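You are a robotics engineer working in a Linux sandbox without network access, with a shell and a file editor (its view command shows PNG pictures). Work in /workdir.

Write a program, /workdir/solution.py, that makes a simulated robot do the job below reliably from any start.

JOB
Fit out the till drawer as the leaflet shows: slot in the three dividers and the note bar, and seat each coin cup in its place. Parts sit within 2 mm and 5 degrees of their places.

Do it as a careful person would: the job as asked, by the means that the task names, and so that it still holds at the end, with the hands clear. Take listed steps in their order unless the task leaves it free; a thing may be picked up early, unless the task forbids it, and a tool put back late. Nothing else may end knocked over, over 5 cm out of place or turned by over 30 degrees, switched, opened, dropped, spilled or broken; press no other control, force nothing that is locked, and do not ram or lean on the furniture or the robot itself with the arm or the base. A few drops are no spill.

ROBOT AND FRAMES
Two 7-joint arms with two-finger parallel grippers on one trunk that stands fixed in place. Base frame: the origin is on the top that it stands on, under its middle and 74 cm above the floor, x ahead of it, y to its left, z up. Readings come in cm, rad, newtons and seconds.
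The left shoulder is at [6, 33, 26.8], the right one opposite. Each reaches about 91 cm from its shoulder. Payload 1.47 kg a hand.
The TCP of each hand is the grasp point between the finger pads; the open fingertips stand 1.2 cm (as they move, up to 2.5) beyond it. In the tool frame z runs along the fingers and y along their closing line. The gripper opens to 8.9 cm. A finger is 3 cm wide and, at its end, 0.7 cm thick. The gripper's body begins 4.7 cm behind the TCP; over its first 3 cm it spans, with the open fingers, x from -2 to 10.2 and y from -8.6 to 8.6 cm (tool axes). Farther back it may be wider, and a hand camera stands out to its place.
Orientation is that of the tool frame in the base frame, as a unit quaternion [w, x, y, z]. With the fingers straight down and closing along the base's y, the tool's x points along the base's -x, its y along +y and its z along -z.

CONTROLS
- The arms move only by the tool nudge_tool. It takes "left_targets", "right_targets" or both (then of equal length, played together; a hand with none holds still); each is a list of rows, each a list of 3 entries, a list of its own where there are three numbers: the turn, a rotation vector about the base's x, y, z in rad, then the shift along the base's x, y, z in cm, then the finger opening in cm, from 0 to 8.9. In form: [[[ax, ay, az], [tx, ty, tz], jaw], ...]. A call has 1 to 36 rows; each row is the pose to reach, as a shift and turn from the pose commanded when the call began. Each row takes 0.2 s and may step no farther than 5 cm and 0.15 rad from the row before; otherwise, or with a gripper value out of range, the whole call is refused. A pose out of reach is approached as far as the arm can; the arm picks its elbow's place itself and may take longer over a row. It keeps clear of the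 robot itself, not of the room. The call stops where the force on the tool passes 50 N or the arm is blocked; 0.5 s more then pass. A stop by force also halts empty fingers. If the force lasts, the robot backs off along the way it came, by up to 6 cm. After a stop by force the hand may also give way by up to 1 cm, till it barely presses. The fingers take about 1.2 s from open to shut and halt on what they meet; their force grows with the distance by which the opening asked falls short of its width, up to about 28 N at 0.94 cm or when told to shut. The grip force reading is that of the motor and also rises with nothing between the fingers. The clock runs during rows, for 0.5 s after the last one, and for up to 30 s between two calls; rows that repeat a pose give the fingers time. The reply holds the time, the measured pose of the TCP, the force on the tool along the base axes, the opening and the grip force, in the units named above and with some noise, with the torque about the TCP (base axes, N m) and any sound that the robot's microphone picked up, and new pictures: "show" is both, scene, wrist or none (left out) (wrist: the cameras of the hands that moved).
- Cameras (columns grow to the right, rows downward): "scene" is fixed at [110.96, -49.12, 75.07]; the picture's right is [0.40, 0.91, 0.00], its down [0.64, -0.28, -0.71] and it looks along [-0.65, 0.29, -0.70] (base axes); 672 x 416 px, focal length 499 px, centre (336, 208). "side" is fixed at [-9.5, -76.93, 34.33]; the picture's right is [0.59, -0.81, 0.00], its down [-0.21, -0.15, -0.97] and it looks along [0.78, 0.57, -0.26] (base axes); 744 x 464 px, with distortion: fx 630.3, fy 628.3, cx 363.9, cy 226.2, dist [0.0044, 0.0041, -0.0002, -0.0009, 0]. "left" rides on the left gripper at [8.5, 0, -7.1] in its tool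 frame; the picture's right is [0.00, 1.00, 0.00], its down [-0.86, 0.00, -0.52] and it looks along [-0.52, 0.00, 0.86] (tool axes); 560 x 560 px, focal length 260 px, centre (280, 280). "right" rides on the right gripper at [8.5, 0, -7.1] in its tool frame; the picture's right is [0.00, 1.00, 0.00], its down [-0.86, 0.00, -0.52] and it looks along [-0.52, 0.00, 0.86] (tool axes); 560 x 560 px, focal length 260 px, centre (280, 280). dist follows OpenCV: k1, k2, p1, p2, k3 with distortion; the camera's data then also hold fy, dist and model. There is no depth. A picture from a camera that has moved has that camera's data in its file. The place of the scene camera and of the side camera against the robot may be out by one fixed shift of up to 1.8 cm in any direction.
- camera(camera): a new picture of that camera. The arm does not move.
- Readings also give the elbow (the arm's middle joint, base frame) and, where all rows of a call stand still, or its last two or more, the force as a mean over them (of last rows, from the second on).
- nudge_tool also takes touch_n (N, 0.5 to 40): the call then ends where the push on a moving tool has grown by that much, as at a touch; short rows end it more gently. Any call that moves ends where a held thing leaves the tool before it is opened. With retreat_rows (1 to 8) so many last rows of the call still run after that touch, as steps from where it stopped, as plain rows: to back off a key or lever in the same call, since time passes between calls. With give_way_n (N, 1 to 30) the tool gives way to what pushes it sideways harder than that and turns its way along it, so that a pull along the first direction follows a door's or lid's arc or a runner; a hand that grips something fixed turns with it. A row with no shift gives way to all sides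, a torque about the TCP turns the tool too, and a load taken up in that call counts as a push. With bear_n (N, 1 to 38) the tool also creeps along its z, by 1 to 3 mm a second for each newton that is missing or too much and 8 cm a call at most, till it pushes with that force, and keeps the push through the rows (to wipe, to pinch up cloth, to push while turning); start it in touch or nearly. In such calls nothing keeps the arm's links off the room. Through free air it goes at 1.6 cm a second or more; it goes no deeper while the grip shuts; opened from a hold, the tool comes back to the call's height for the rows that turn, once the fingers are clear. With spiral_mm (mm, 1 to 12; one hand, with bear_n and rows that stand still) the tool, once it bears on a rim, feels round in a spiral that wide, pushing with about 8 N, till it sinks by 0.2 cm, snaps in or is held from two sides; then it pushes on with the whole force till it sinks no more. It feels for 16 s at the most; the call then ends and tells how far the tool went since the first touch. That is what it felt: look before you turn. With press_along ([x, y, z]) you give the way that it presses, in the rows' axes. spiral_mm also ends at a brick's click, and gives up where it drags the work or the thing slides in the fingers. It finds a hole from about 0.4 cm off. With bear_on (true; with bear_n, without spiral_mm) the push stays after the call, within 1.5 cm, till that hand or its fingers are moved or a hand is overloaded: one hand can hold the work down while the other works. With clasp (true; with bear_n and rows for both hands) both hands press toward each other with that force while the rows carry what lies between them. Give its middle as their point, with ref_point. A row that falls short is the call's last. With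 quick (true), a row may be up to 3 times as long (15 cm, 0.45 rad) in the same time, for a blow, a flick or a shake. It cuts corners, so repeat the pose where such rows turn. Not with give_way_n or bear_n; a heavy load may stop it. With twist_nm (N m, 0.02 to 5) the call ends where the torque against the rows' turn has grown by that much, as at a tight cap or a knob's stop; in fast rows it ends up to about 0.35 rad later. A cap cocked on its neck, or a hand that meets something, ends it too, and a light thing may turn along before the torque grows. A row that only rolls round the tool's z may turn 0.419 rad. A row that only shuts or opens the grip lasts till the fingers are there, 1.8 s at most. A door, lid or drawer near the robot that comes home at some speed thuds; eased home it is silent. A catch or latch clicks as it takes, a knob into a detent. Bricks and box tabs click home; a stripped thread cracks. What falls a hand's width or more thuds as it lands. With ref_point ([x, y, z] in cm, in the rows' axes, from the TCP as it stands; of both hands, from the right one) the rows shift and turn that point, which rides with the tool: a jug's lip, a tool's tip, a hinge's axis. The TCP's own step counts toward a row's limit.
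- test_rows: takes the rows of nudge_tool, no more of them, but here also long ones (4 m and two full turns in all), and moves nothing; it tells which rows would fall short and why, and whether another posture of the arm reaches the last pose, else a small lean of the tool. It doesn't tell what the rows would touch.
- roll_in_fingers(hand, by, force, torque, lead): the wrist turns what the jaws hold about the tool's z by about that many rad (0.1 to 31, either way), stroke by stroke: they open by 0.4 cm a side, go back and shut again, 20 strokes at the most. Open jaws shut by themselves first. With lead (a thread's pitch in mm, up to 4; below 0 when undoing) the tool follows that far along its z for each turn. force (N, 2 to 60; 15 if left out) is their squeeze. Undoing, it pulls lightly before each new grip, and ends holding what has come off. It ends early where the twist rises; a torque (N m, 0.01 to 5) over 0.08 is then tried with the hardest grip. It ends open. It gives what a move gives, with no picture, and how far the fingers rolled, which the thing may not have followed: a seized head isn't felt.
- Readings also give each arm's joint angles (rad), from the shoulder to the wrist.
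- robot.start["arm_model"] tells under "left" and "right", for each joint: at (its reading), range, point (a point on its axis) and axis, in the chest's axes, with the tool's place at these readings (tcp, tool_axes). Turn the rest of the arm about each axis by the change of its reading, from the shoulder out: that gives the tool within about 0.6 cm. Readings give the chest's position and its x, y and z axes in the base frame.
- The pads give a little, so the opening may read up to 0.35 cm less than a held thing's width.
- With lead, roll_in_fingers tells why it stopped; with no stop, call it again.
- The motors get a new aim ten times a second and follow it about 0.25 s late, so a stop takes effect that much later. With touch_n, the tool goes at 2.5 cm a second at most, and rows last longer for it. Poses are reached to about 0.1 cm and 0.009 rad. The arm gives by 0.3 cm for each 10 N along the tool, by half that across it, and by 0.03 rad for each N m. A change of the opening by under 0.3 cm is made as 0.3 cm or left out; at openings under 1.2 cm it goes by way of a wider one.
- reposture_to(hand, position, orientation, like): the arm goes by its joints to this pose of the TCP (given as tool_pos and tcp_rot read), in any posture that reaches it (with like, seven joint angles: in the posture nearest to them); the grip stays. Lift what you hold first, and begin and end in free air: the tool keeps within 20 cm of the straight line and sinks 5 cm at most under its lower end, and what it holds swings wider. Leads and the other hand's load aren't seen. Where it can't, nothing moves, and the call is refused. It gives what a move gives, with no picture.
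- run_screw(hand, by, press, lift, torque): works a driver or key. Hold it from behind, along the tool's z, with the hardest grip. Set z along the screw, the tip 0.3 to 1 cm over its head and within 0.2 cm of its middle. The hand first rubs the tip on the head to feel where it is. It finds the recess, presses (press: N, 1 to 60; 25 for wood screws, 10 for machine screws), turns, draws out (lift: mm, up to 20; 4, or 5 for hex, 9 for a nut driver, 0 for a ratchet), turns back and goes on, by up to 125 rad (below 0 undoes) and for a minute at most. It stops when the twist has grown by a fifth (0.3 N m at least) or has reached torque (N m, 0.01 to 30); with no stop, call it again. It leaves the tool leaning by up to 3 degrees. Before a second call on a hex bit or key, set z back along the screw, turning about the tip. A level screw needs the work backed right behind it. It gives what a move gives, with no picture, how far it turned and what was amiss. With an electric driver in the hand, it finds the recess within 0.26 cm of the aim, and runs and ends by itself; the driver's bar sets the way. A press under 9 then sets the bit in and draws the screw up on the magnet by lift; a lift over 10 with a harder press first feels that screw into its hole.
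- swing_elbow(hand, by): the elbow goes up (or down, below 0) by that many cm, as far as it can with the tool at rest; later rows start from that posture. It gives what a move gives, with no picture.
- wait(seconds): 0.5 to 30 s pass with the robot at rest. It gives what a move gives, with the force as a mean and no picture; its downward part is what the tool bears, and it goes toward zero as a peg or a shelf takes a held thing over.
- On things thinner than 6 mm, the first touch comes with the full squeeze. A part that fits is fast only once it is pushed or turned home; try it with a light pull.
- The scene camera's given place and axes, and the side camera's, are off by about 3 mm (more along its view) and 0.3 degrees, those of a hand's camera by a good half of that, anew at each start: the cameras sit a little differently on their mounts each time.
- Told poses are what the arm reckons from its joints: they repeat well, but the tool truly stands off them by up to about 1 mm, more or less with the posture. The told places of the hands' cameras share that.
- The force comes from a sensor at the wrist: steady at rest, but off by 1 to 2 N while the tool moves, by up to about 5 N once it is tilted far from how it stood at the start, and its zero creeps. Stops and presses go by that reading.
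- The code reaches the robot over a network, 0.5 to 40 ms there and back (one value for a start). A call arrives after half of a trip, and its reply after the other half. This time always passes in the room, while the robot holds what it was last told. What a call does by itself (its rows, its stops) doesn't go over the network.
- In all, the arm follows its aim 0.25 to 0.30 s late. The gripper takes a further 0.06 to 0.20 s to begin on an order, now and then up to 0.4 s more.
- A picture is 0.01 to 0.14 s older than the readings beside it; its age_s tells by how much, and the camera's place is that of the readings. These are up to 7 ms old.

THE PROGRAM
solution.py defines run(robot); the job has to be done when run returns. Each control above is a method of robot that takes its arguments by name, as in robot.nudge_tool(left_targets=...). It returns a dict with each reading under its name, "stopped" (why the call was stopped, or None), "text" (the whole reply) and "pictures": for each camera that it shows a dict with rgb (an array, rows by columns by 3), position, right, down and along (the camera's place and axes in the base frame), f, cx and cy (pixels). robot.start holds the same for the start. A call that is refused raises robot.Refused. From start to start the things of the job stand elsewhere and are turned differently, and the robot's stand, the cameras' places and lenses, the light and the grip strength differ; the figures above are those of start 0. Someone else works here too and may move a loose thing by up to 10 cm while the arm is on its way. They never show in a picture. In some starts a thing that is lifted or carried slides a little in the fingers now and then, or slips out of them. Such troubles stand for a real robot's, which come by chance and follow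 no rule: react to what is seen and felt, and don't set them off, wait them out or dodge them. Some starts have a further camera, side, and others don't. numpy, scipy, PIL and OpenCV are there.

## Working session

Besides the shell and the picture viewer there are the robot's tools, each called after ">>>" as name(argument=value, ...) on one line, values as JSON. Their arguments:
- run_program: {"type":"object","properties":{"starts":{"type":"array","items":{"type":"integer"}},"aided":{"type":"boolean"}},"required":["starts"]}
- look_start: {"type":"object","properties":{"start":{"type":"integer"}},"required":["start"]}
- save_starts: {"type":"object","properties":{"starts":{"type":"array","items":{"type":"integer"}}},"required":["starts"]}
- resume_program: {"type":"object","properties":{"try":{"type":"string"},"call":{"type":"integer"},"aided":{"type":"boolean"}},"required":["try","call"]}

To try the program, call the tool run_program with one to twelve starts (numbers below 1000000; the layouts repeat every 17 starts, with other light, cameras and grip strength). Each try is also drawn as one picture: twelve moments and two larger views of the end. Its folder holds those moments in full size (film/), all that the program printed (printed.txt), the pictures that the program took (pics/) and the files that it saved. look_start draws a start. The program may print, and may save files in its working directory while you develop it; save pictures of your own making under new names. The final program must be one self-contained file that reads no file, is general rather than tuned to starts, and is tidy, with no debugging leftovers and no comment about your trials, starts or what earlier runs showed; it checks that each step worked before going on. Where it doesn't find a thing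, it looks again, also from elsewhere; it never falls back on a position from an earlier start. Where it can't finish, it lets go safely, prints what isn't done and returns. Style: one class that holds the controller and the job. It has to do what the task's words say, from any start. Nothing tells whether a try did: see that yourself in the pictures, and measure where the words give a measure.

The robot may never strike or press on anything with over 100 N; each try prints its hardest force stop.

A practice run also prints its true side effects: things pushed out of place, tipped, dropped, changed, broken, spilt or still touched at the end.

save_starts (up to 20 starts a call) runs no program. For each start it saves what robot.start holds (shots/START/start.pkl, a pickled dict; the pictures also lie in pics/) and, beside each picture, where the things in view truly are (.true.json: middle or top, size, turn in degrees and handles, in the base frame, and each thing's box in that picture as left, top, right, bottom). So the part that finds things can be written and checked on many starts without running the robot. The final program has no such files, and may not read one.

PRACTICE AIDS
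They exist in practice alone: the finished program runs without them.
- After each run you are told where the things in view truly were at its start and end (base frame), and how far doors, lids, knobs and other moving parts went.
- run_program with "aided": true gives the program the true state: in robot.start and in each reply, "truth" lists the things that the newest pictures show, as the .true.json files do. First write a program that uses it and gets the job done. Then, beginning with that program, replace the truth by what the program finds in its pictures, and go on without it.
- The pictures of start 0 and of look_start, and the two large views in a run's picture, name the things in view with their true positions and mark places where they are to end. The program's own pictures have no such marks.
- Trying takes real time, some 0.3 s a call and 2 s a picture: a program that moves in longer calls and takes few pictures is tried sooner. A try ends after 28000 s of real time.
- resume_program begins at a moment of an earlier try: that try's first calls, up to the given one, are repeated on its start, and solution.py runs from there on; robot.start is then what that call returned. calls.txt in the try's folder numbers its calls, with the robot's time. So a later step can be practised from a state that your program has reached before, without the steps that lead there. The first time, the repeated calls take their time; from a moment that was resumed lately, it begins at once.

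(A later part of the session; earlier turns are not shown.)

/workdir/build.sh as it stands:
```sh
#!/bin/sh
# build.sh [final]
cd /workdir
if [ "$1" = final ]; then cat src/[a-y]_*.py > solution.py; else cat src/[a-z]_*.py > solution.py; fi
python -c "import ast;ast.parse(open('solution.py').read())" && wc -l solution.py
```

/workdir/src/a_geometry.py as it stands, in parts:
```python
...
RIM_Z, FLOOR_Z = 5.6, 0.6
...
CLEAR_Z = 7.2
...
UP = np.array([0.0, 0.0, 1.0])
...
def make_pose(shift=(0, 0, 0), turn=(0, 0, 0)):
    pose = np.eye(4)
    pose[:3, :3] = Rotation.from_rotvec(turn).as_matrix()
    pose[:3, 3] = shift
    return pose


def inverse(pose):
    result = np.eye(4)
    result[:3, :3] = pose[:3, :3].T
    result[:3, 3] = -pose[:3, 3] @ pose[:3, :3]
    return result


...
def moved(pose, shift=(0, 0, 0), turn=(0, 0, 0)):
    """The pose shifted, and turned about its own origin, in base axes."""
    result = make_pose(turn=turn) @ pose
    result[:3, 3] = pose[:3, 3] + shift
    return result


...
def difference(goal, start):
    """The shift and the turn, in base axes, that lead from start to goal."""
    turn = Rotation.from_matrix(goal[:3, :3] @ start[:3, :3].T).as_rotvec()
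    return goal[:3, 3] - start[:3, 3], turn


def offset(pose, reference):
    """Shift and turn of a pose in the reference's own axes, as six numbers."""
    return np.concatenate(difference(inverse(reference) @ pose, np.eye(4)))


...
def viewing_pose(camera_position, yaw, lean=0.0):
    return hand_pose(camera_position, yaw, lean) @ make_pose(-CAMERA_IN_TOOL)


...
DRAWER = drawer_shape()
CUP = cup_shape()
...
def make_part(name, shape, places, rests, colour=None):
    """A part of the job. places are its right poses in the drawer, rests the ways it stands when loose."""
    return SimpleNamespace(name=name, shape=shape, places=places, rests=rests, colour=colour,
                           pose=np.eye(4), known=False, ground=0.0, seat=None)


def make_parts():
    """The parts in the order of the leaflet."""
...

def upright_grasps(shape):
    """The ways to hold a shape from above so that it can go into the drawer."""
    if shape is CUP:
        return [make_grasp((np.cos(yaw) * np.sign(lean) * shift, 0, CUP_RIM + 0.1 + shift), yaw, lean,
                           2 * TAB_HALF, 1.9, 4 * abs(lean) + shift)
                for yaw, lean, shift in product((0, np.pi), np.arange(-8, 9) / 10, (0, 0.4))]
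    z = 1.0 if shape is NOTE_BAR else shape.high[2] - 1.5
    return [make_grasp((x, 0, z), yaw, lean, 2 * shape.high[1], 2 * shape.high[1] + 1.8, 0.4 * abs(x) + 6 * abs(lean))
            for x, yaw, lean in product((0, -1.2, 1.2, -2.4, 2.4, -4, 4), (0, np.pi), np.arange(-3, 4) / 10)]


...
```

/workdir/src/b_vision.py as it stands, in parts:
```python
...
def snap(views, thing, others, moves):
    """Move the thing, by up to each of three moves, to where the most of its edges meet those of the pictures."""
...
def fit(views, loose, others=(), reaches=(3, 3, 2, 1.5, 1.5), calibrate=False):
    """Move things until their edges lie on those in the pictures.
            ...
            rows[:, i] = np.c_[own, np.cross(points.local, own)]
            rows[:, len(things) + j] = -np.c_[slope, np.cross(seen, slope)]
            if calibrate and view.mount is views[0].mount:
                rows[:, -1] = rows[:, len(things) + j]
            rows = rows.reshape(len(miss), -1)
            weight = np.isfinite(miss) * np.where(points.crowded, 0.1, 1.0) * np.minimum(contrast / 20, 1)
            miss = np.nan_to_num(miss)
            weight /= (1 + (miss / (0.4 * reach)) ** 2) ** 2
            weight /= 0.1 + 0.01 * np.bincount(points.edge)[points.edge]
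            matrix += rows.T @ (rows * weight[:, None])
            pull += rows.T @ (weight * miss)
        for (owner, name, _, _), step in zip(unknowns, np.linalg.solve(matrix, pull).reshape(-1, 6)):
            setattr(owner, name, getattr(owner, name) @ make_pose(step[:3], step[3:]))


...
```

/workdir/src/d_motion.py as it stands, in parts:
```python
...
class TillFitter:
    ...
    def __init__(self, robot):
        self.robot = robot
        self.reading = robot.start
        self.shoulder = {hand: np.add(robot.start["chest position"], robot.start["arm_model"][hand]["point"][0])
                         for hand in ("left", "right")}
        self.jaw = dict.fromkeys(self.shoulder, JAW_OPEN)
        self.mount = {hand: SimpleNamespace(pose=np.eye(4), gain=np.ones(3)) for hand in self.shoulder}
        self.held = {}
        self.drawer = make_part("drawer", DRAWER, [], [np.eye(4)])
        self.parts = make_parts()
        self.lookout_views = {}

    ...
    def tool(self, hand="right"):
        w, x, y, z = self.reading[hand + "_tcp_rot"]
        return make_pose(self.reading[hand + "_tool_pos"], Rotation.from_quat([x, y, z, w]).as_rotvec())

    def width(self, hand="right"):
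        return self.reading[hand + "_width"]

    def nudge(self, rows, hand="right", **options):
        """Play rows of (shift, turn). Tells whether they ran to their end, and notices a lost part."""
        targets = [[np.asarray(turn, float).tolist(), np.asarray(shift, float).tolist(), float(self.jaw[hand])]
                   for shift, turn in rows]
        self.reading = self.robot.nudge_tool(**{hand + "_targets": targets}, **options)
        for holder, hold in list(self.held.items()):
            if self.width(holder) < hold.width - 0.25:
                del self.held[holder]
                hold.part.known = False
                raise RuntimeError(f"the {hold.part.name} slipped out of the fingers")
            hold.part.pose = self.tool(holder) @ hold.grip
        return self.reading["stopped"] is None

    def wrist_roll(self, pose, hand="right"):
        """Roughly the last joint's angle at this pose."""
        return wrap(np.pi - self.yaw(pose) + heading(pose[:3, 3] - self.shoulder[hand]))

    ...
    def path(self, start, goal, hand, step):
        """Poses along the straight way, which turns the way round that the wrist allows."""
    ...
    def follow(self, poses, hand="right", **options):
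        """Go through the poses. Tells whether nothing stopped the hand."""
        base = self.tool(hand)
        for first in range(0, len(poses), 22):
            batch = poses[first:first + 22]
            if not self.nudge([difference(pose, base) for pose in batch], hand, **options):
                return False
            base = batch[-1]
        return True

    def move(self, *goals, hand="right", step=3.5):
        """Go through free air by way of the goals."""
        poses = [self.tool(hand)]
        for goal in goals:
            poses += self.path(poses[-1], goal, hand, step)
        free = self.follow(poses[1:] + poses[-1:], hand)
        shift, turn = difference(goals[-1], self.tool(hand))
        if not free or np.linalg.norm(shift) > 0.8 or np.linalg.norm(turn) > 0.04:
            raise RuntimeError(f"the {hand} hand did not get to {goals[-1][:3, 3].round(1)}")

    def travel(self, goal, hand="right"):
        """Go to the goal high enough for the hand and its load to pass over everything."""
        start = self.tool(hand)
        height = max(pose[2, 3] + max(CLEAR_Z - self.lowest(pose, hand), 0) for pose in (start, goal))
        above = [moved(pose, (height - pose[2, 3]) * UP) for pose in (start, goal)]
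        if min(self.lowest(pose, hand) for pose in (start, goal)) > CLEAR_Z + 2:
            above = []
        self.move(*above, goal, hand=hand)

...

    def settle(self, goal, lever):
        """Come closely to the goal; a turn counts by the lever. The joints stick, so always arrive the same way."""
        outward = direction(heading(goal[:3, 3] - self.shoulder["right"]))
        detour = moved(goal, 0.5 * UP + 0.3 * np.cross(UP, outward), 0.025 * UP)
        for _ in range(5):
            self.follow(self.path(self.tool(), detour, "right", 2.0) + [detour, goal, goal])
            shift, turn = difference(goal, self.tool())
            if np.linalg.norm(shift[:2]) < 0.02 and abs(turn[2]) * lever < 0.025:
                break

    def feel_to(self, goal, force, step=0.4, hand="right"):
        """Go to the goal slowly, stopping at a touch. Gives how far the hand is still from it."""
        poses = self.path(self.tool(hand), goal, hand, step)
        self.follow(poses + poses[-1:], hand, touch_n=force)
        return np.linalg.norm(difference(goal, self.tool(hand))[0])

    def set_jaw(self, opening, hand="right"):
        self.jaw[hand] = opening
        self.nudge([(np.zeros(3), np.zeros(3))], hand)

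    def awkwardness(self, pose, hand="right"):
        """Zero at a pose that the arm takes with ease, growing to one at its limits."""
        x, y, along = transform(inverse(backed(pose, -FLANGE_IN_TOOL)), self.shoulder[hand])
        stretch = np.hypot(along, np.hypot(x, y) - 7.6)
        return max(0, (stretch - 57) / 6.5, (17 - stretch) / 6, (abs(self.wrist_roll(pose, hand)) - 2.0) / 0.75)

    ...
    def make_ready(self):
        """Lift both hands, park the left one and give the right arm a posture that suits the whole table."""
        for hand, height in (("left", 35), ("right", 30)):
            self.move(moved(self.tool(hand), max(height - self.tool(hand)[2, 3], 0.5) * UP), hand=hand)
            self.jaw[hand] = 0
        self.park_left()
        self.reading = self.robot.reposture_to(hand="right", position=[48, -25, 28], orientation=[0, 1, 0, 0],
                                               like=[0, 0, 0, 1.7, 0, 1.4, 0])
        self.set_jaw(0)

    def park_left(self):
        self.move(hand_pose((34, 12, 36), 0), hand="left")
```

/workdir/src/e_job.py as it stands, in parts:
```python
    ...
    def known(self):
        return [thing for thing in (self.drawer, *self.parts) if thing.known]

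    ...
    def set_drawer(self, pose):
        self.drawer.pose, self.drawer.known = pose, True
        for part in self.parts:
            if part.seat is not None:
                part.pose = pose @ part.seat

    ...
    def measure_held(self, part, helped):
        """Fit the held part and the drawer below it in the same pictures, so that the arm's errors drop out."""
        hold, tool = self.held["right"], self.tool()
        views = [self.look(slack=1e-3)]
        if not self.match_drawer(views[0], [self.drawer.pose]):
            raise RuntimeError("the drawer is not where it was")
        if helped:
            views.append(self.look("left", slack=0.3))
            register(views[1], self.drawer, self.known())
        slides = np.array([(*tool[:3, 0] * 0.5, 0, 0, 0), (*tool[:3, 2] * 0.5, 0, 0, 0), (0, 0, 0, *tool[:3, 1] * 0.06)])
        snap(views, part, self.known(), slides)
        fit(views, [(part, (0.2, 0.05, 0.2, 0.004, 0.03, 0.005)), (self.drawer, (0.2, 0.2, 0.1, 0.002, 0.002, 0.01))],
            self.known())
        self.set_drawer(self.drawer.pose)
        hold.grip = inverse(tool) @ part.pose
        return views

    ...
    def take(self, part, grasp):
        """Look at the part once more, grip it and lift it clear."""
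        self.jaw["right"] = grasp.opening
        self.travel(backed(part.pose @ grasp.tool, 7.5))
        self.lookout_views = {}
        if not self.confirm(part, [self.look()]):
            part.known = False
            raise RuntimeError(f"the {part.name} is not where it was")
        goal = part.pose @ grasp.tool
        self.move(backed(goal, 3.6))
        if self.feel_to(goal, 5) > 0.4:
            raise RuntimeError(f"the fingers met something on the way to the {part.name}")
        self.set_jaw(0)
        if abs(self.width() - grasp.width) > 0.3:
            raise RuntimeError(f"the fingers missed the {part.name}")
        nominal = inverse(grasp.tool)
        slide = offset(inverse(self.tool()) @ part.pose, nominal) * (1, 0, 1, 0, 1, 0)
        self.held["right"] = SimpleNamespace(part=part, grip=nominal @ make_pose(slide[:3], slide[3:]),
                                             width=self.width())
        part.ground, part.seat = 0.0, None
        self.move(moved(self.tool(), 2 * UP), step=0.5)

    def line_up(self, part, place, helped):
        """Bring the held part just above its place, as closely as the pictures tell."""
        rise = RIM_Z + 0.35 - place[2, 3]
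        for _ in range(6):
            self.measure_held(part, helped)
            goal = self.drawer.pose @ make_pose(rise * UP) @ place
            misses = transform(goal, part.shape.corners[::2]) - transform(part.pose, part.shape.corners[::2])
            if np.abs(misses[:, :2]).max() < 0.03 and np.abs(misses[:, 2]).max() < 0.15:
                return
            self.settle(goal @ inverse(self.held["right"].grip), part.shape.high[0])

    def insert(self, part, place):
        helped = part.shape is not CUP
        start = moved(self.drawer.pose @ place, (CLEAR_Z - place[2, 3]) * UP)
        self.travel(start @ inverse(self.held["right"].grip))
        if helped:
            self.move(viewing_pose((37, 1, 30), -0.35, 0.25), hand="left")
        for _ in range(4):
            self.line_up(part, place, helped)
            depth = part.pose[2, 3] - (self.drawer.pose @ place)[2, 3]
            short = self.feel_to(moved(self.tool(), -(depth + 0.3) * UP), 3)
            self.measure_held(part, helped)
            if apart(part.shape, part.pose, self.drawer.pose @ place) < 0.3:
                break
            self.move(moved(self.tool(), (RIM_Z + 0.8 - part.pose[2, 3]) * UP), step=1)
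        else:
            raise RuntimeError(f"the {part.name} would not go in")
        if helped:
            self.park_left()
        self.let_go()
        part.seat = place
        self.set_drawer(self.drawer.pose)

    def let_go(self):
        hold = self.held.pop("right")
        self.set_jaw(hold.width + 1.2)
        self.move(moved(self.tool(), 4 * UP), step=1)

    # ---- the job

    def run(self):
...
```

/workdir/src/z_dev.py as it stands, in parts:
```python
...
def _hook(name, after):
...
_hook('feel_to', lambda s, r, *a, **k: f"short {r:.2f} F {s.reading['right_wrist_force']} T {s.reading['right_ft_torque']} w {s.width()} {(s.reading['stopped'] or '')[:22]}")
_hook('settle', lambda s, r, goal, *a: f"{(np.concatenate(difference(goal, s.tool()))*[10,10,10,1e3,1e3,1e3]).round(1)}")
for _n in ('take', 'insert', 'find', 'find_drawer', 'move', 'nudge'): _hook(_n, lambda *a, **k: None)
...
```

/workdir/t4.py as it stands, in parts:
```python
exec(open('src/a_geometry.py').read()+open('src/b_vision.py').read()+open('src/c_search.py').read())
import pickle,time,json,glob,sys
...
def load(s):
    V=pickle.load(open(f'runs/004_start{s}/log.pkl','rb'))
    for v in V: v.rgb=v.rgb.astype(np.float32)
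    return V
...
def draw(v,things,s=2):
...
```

```bash
cd /workdir; cat runs/008_start0/dev.txt | tr -s ' ' | paste - -; cat > dd.py <<'E'
# dd.py run n [n..]: overlay of dumped views
import sys; exec(open('t4.py').read())
def loaddump(run,n):
    tag,vs,th=pickle.load(open(f'runs/{run}/d{int(n):03d}.pkl','rb'))
    for v in vs: v.rgb=cv2.imdecode(v.rgb,1).astype(np.float32)
    parts={p.name:p for p in make_parts()+[make_part('drawer',DRAWER,[],[])]}
    for name,pose,g,k in th: p=parts[name]; p.pose,p.ground,p.known=pose,g,k
    return tag,vs,parts
if __name__=='__main__':
    ims=[]; sc=float(sys.argv[2])
    for n in sys.argv[3:]:
        tag,vs,parts=loaddump(sys.argv[1],n); kn=[p for p in parts.values() if p.known or p.name==tag]
        ims+=[cv2.resize(draw(v,kn)[:860],None,fx=sc/2,fy=sc/2,interpolation=cv2.INTER_AREA) for v in vs]
    c=min(len(ims),int(1700/ims[0].shape[1]))
    while len(ims)%c: ims.append(ims[0]*0)
    cv2.imwrite('v/b.jpg',np.vstack([np.hstack(ims[i:i+c]) for i in range(0,len(ims),c)]),[1,92])
E
python dd.py 006_start0 1.5 12 27
```

```text
G err [ 0. -0.2 -0.2 0. 0. 0. ] j [0. 0. 0. 2. 0. 0. 0.]	G err [ 0.4 0.2 -0.1 0. 0. 0. ] j [2. 2. 0. 0. 0. 0. 2.]
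G err [0.5 0.2 0.2 0. 0. 0. ] j [ 2. 2. 0. -1. 0. 1. 2.]	G err [0.2 0.1 0.1 0. 0. 0. ] j [2. 2. 0. 0. 0. 0. 2.]
G err [ 0.5 0.2 -0.2 0. 0. 0. ] j [ 2. 2. 0. -1. 0. 0. 2.]	G err [0.3 0.1 0. 0. 0. 0. ] j [ 2. 2. -2. 0. 0. 0. 2.]
yaw err [ 0.2 0. -0.2 0. 0. -2. ] j [ 2. 2. -2. 0. 0. 0. 2.]	yaw err [ 0.1 0. 0.4 0. 0. -4. ] j [ 2. 0. -2. 0. 0. 1. 0.]
yaw err [ 0.5 0. 0. 0. 0. -6. ] j [ 2. 2. -2. -1. 0. 0. 0.]	yaw err [ 0.3 0. 0.5 0. 0. -8. ] j [ 2. 2. -2. 0. 0. 1. 0.]
yaw err [ 0.3 -0.1 0.5 0. -0. -2. ] j [ 0. 2. 0. -1. 0. 1. -7.]	yaw err [ 0.5 0.4 0. 0. -0. -4. ] j [ 2. 4. 0. -1. 0. 1. -7.]
yaw err [ 0.8 0.5 0.5 0. -0. -6. ] j [ 2. 4. 0. -3. 0. 1. -7.]	yaw- err [ 0.5 0.4 0.3 0. -0. -4. ] j [ 2. 2. 0. -1. 0. 1. -7.]
yaw- err [ 0.7 0.4 0.3 0. -0. -2. ] j [ 2. 2. 0. -1. 0. 1. -7.]	yaw- err [ 0.3 0.3 0.3 0. -0. -0. ] j [ 2. 2. 0. 0. 0. 1. -7.]
yaw- err [ 0.3 0.3 0.2 0. 0. -6. ] j [ 2. 2. -2. 0. 0. 1. 2.]	yaw- err [ 0.4 0.3 0.5 0. 0. -4. ] j [ 2. 2. -2. -1. 0. 1. 2.]
yaw- err [ 0.5 0.2 0.1 0. 0. -2. ] j [ 2. 2. -2. -1. 0. 1. 2.]	yaw- err [0.7 0.3 0.4 0. 0. 0. ] j [ 2. 2. -2. -1. 0. 1. 2.]
rx err [ 0.7 0.2 0.5 -2. 0. 0. ] j [ 2. 2. -2. -1. 0. 1. 2.]	rx err [ 0.6 0.2 0.2 -4. 0. 0. ] j [ 2. 2. -2. -1. 0. 1. 2.]
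rx err [ 0.7 0.2 0.3 -6. 0. 0. ] j [ 2. 2. -2. -1. 0. 1. 2.]	rx err [ 0.4 0.5 0. 2. 6. -0. ] j [ -3. 4. 0. -3. 16. 3. -12.]
rx err [ 0.5 0.5 0.3 -0. 6. -0. ] j [ -3. 4. 0. -3. 16. 5. -12.]	rx err [ 0.5 0.5 0.5 -2. 6. -0. ] j [ -3. 4. 0. -3. 16. 5. -12.]
rx- err [ 0.5 0.5 0.2 -0. 6. -0. ] j [ -3. 4. 0. -3. 16. 5. -12.]	rx- err [ 0.6 0.6 0.3 2. 6. -0. ] j [ -3. 4. 0. -5. 16. 5. -12.]
rx- err [ 0.7 0.5 0.3 4. 6. -0. ] j [ -3. 4. 0. -5. 16. 5. -12.]	rx- err [ 0.7 0.4 0.5 2. -2. -0. ] j [ 0. 0. -2. 2. 9. -4. -7.]
rx- err [ 0.7 0.4 0.5 -4. 4. 0. ] j [ 4. 6. -2. -5. 0. 7. 2.]	rx- err [ 0.3 0.3 0.6 -2. 4. 0. ] j [ 4. 4. -2. -3. 0. 7. 2.]
y err [ 0.6 0.1 0. -2. 4. 0. ] j [ 4. 6. -2. -5. 0. 5. 2.]	y err [ 0.4 -0. 0.3 -2. 4. 0. ] j [ 4. 4. -2. -3. 0. 5. 2.]
y err [ 0.5 -0. 0.6 -2. 4. 0. ] j [ 4. 4. -2. -5. 0. 7. 2.]	y err [ 0.4 -0.2 0.1 -2. 4. 0. ] j [ 4. 4. -2. -3. 0. 5. 2.]
y err [ 0.8 -0.1 0.2 -2. 4. 0. ] j [ 4. 6. -2. -7. 0. 7. 4.]	slow err [ 0.1 0.3 0. -2. 4. 0. ] j [ 6. 6. -2. -5. 0. 5. 4.]
slow err [ 0.2 0.3 0. -2. 4. 0. ] j [ 6. 6. -2. -5. 0. 5. 4.]	slow err [ 0.1 0.3 0.4 -2. 4. 0. ] j [ 6. 4. -2. -5. 0. 7. 4.]
fast err [-0.1 -0. 0.5 -2. 4. 0. ] j [ 6. 2. -2. -3. 0. 7. 4.]	fast err [ 0.7 0.6 0.2 -2. 4. 0. ] j [ 6. 6. -2. -7. 0. 7. 4.]
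fast err [ 0.2 0.2 0.5 -2. 4. 0. ] j [ 6. 4. -4. -5. 0. 7. 4.]	
```

View /workdir/v/b.jpg

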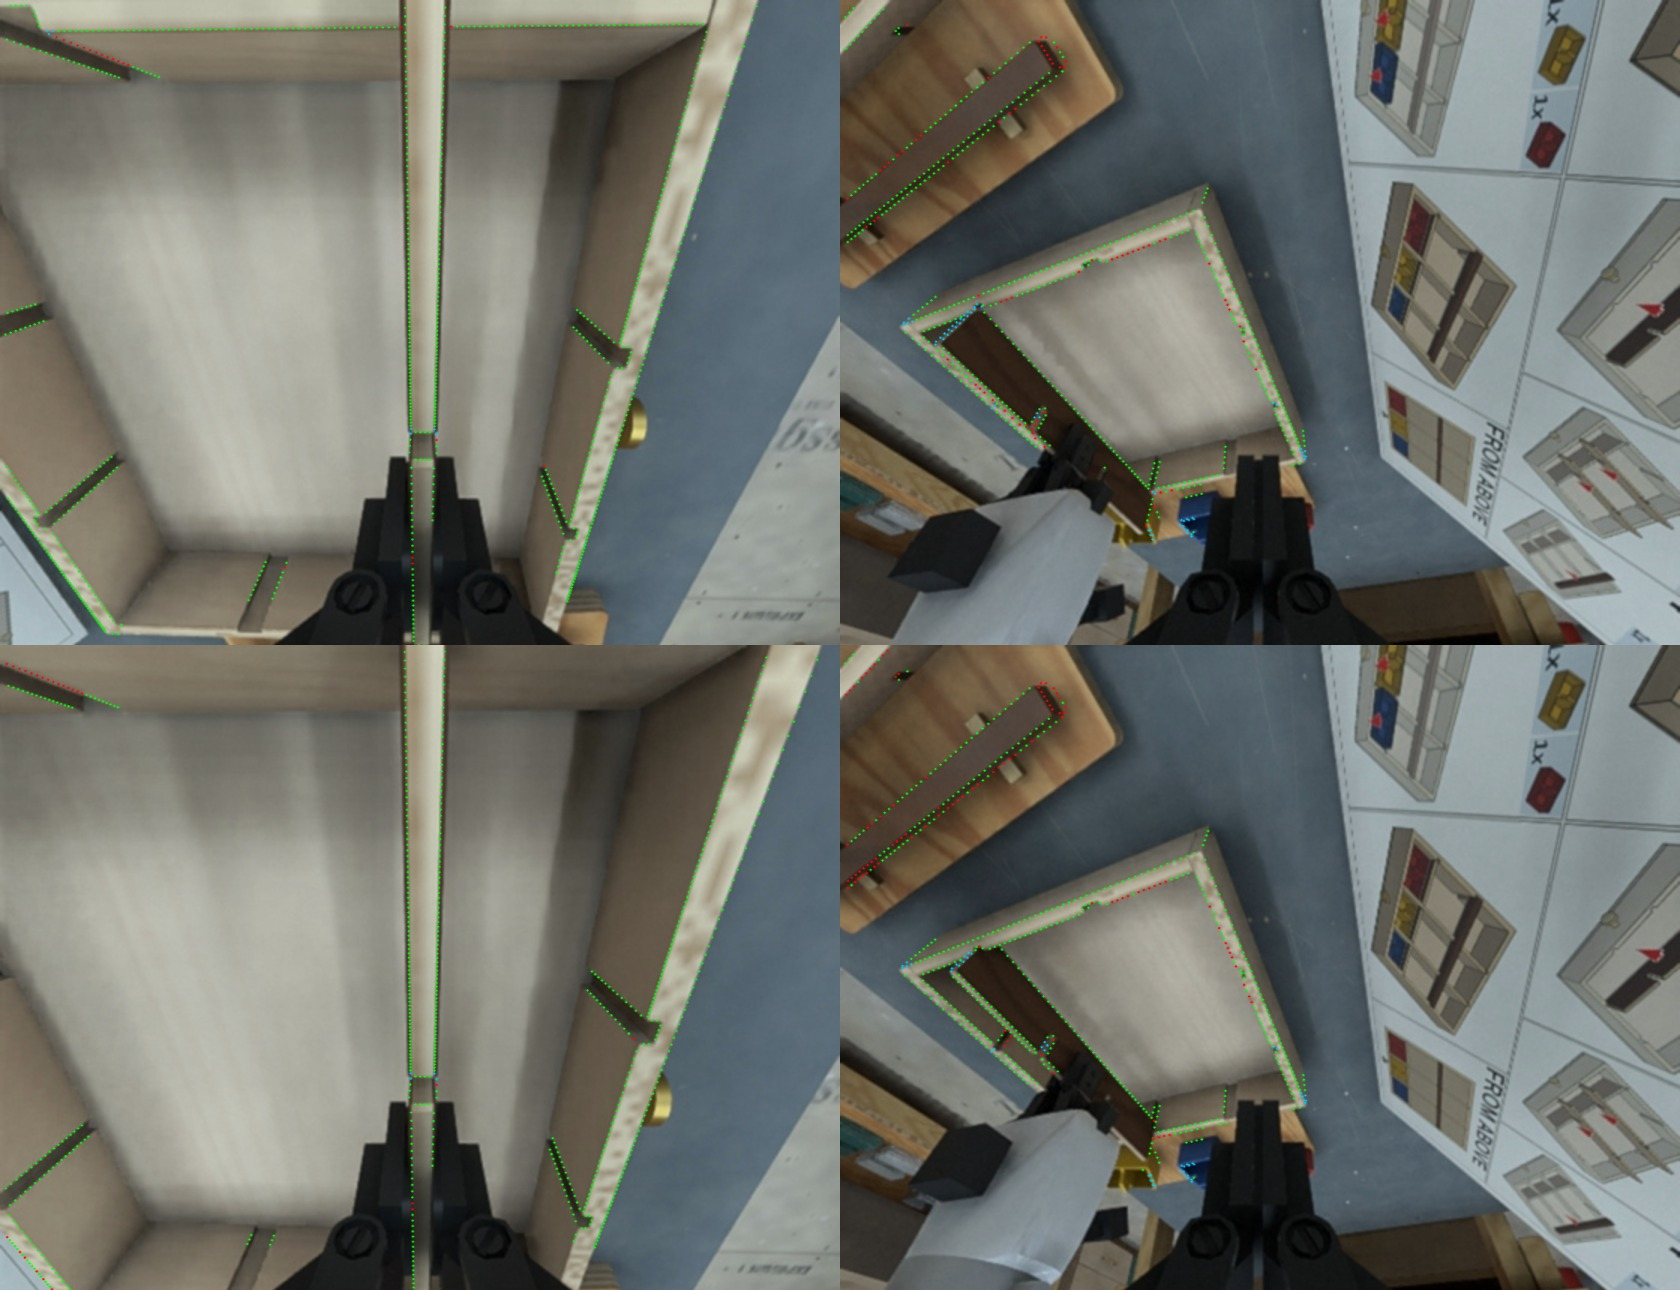

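```bash
cd /workdir
python - <<'E'
s=open('src/d_motion.py').read()
s=s.replace('''        self.held = {}
''','''        self.aim = {hand: self.tool(hand) for hand in self.shoulder}
        self.held = {}
''')
old=s[s.index('    def nudge('):s.index('    def wrist_roll')]
new='''    def nudge(self, poses, hand="right", **options):
        """Play one call's poses. Tells whether they ran to their end, and notices a lost part.

        The arm scatters about the commanded pose, from which the rows count, so that is kept in aim.
        """
        rows = [difference(pose, self.aim[hand]) for pose in poses]
        targets = [[turn.tolist(), shift.tolist(), float(self.jaw[hand])] for shift, turn in rows]
        self.reading = self.robot.nudge_tool(**{hand + "_targets": targets}, **options)
        shift, turn = difference(self.tool(hand), poses[-1])
        arrived = self.reading["stopped"] is None and np.linalg.norm(shift) < 0.25 and np.linalg.norm(turn) < 0.02
        self.aim[hand] = moved(poses[-1], 0.15 * shift, 0.15 * turn) if arrived else self.tool(hand)
        for holder, hold in list(self.held.items()):
            if self.width(holder) < hold.width - 0.25:
                del self.held[holder]
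                hold.part.known = False
                raise RuntimeError(f"the {hold.part.name} slipped out of the fingers")
            hold.part.pose = self.tool(holder) @ hold.grip
        return self.reading["stopped"] is None

'''
s=s.replace(old,new)
old=s[s.index('        base = self.tool(hand)\n        for first'):s.index('    def move(')]
new='''        return all(self.nudge(poses[first:first + 22], hand, **options) for first in range(0, len(poses), 22))

'''
s=s.replace(old,new)
s=s.replace('''        poses = [self.tool(hand)]
        for goal in goals:
            poses += self.path(poses[-1], goal, hand, step)
''','''        poses = [self.aim[hand]]
        for goal in goals:
            poses += self.path(poses[-1], goal, hand, step)
''')
old=s[s.index('    def settle('):s.index('    def awkwardness')]
new='''    def feel_to(self, goal, force, step=0.4, hand="right"):
        """Go to the goal slowly, stopping at a touch. Gives how far the hand is still from it."""
        poses = self.path(self.aim[hand], goal, hand, step)
        self.follow(poses + poses[-1:], hand, touch_n=force)
        return np.linalg.norm(difference(goal, self.tool(hand))[0])

    def set_jaw(self, opening, hand="right"):
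        self.jaw[hand] = opening
        self.nudge([self.aim[hand]], hand)

'''
s=s.replace(old,new)
s=s.replace('''like=[0, 0, 0, 1.7, 0, 1.4, 0])
''','''like=[0, 0, 0, 1.7, 0, 1.4, 0])
        self.aim["right"] = self.tool()
''')
s=s.replace("        start = self.tool(hand)\n        height","        start = self.aim[hand]\n        height")
open('src/d_motion.py','w').write(s)

s=open('src/b_vision.py').read()
s=s.replace("weight /= 0.1 + 0.01 * np.bincount(points.edge)[points.edge]","weight /= 0.1 + (0.01 + (0.012 * view.focal / seen[:, 2]) ** 2) * np.bincount(points.edge)[points.edge]")
open('src/b_vision.py','w').write(s)

s=open('src/a_geometry.py').read()
s=s.replace('''def upright_grasps(''','''def gripped(grip, grasp):
    """The part's pose in the tool frame as the pads force it: it can only slide and turn between them."""
    slide = offset(inverse(grip), grasp.tool) * (1, 0, 1, 0, 1, 0)
    return inverse(grasp.tool @ make_pose(slide[:3], slide[3:]))


def upright_grasps(''')
open('src/a_geometry.py','w').write(s)

s=open('src/e_job.py').read()
s=s.replace('''        snap(views, part, self.known(), slides)
        fit(views, [(part, (0.2, 0.05, 0.2, 0.004, 0.03, 0.005)),''','''        snap(views, part, self.known(), slides)
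        part.pose = tool @ gripped(inverse(tool) @ part.pose, hold.grasp)
        fit(views, [(part, (0.2, 0.05, 0.2, 0.003, 0.03, 0.004)),''')
old=s[s.index("        nominal = inverse(grasp.tool)"):s.index("        part.ground, part.seat = 0.0, None")]
new='''        self.held["right"] = SimpleNamespace(part=part, grasp=grasp, width=self.width(),
                                             grip=gripped(inverse(self.tool()) @ part.pose, grasp))
'''
s=s.replace(old,new)
s=s.replace("self.move(moved(self.tool(), 2 * UP), step=0.5)","self.move(moved(self.aim[\"right\"], 2 * UP), step=0.5)")
old=s[s.index("    def line_up("):s.index("    def let_go")]
new='''    def line_up(self, part, place, helped):
        """Bring the held part just above its place, as closely as the pictures tell."""
        above = make_pose((RIM_Z + 0.4 - place[2, 3]) * UP) @ place
        for _ in range(4):
            self.measure_held(part, helped)
            goal = self.drawer.pose @ above @ inverse(self.held["right"].grip)
            shift, turn = difference(goal, self.aim["right"])
            self.move(goal, step=0.5)
            if np.linalg.norm(shift) < 0.15 and np.linalg.norm(turn) < 0.012:
                return

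    def lower(self, part, place, helped):
        """Lower the lined-up part by feel. Tells whether it got home."""
        depth = offset(part.pose, self.drawer.pose @ place)[2]
        for force, most in ((6, 1.3), (6, 6), (10, 6), (14, 6)):
            self.feel_to(moved(self.aim["right"], -min(depth + 0.4, most) * UP), force)
            self.measure_held(part, helped)
            before, error = depth, offset(part.pose, self.drawer.pose @ place)
            depth = error[2]
            if depth < 0.15:
                return True
            if depth > before - 0.15 or abs(error[4]) * part.shape.high[0] > 0.3:
                break
        return False

    def insert(self, part, place):
        helped = part.shape is not CUP
        start = moved(self.drawer.pose @ place, (CLEAR_Z - place[2, 3]) * UP)
        self.travel(start @ inverse(self.held["right"].grip))
        if helped:
            self.move(viewing_pose((37, 1, 30), -0.35, 0.25), hand="left")
        for _ in range(4):
            self.line_up(part, place, helped)
            if self.lower(part, place, helped):
                break
            self.move(moved(self.aim["right"], (RIM_Z + 1 - part.pose[2, 3]) * UP), step=0.5)
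        else:
            raise RuntimeError(f"the {part.name} would not go in")
        self.let_go()
        part.seat = place
        self.set_drawer(self.drawer.pose)
        if helped:
            self.park_left()

'''
s=s.replace(old,new)
s=s.replace("self.move(moved(self.tool(), 4 * UP), step=1)","self.move(moved(self.aim[\"right\"], 4 * UP), step=1)")
open('src/e_job.py','w').write(s)
s=open('src/z_dev.py').read()
s=s.replace("_hook('settle', lambda s, r, goal, *a: f\"{(np.concatenate(difference(goal, s.tool()))*[10,10,10,1e3,1e3,1e3]).round(1)}\")","_hook('line_up', lambda s, r, *a: f\"aim err {(np.concatenate(difference(s.tool(), s.aim['right']))*[10,10,10,1e3,1e3,1e3]).round(1)}\")")
open('src/z_dev.py','w').write(s)
E
./build.sh
```

```text
1056 solution.py
```

>>> run_program(starts=[0])

```text
start 0: the program ran to its end; ended at 119 s after 74 calls; force stops 0; side effects: none; picture: runs/009_start0/film.png
truly, at the start (base frame, cm): till drawer middle [54.9, -18.0, 2.8], turned -1.0 degrees; walnut coin divider middle [27.0, -21.8, 2.9], turned 96.0 degrees; birch note divider middle [22.7, -22.2, 2.9], turned 96.0 degrees; birch note divider middle [31.3, -21.3, 2.9], turned -84.0 degrees; walnut note bar middle [35.7, -20.8, 3.5], turned 96.0 degrees; red coin cup middle [82.4, -12.1, 3.6], turned -40.0 degrees; yellow coin cup middle [75.1, -31.6, 3.6], turned 71.0 degrees; blue coin cup middle [77.8, -21.0, 3.6], turned 1.0 degrees; till drawer leaflet middle [55.3, 13.0, 13.3], turned -3.0 degrees; divider parts board middle [29.2, -21.5, 1.3], turned 6.0 degrees
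truly, at the end (base frame, cm): till drawer middle [54.9, -17.9, 2.8], turned -1.0 degrees; walnut coin divider middle [54.9, -22.1, 2.9], turned 179.0 degrees; birch note divider middle [22.7, -22.2, 2.9], turned 96.0 degrees; birch note divider middle [51.0, -16.9, 2.9], turned 89.0 degrees; walnut note bar middle [35.6, -20.8, 3.5], turned 96.0 degrees; red coin cup middle [82.4, -12.1, 3.6], turned -40.0 degrees; yellow coin cup middle [75.1, -31.6, 3.6], turned 71.0 degrees; blue coin cup middle [77.8, -21.0, 3.6], turned 1.0 degrees; divider parts board middle [29.2, -21.5, 1.3], turned 6.0 degrees; till drawer leaflet middle [55.3, 13.0, 13.3], turned -3.0 degrees
CRASH
```

```bash
cd /workdir; tail -n +9 runs/009_start0/dev.txt | tr -s ' ' | cut -c1-170
```

```text
[46] plan: coin divider tool [-0. 0. 4.2] z [ 0. 0. -1.] w 0.6 goal 1
[53] confirm: coin divider True [ 27.02 -21.76 2.67] [ 1.3 -0.6 96. ] 0.95 d1
[57] feel_to: short 0.02 F [0.1, 0.6, 0.2] T [-0.09, 0.01, 0.01] w 2.4 
[66] measure_held: d2 off [-0.79 0.03 68.78] [ 1.8 13.9 -1.8] ag 0.63 0.97 0.78 0.88 grip [0.06 0.07 4. ]
[68] measure_held: d3 off [-0.14 -0.38 53.93] [-2.3 5.4 -2. ] ag 0.64 0.96 0.75 0.87 grip [0.03 0.07 4.01]
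[69] line_up: aim err [-0.1 0.2 -0.2 1.9 -4.6 -1.7]
[70] feel_to: short 0.03 F [0.0, 0.2, -0.1] T [-0.1, -0.03, 0.04] w 0.6 
[70] measure_held: d4 off [ 0.35 -0.21 40.55] [-1.5 4. 0.6] ag 0.81 0.95 0.88 0.89 grip [-0.02 0.06 4.04]
[74] feel_to: short 0.43 F [-1.4, -0.4, 3.8] T [-0.1, 0.01, 0.02] w 0.6 stopped in row 13 (rig
[74] measure_held: d5 off [-0.46 -0.04 0.93] [-2.3 8.6 0. ] ag 0.62 0.95 0.83 0.90 grip [0.09 0.06 3.97]
[78] plan: first note divider tool [-0. 0. 4.2] z [ 0. 0. -1.] w 0.6 goal 0
[83] confirm: first note divider True [ 31.33 -21.44 2.74] [ 0.2 0. -83.9] 0.92 d6
[87] feel_to: short 0.02 F [0.2, 0.4, 0.6] T [-0.06, 0.02, 0.0] w 2.4 
[99] measure_held: d7 off [-1.14 -0.27 66.68] [ 0.8 -3.9 8. ] ag 0.77 0.96 0.76 0.93 grip [ 0.13 -0.03 4.08]
[100] measure_held: d8 off [ 0.09 0.58 54.41] [ 1.7 -4.6 0.7] ag 0.76 0.97 0.92 0.91 grip [ 0.18 -0.01 4.07]
[102] line_up: aim err [-0.4 -0.1 0.5 3.9 1.4 -0.6]
[103] feel_to: short 0.02 F [0.4, 0.5, 0.3] T [-0.07, 0.0, 0.04] w 0.6 
[103] measure_held: d9 off [-0.5 0.06 40.39] [ 2.1 -1.6 -0.6] ag 0.71 0.97 0.87 0.90 grip [ 0.2 -0.01 4.15]
[107] feel_to: short 0.37 F [-0.6, -0.2, 1.4] T [-0.04, -0.03, -0.03] w 0.6 stopped in row 13 (rig
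[107] measure_held: d10 off [ 1.27 0.06 -0.35] [ 1.9 -21. 1.6] ag 0.75 0.91 0.83 0.91 grip [ 0.06 -0.01 4.15]
[112] plan: second note divider tool [-0. 0. 4.2] z [ 0. 0. -1.] w 0.6 goal 0
[115] confirm: second note divider True [ 22.71 -22.22 2.67] [ 0.5 -0.6 96. ] 0.92 d11
[119] feel_to: short 0.75 F [-0.1, 0.0, 0.5] T [-0.02, -0.02, -0.01] w 2.4 
[119] !! take: the fingers met something on the way to the second note divider
Traceback (most recent call last):
 File "solution.py", line 1053, in run
 _run(robot)
 ~~~~^^^^^^^
 File "solution.py", line 1005, in run
 TillFitter(robot).run()
 ~~~~~~~~~~~~~~~~~~~~~^^
 File "solution.py", line 999, in run
 self.take(part, plan[0])
 ~~~~~~~~~^^^^^^^^^^^^^^^
 File "solution.py", line 1020, in new
 r = old(self, *a, **k)
 File "solution.py", line 928, in take
 raise RuntimeError(f"the fingers met something on the way to the {part.name}")
RuntimeError: the fingers met something on the way to the second note divider

real 173 cpu 19
```

```bash
cd /workdir; ls; wc -l src/*; cat build.sh
```

```text
base.py
build.sh
dd.py
drawers.pkl
ls_truth.py
mont.py
pics
runs
shots
solution.py
src
start0
sv.py
t1.py
t2.py
t3.py
t4.py
t5.py
t6.py
tl.py
v
  292 src/a_geometry.py
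  208 src/b_vision.py
  122 src/c_search.py
  134 src/d_motion.py
  249 src/e_job.py
   51 src/z_dev.py
 1056 total
#!/bin/sh
# build.sh [final]
cd /workdir
if [ "$1" = final ]; then cat src/[a-y]_*.py > solution.py; else cat src/[a-z]_*.py > solution.py; fi
python -c "import ast;ast.parse(open('solution.py').read())" && wc -l solution.py
```

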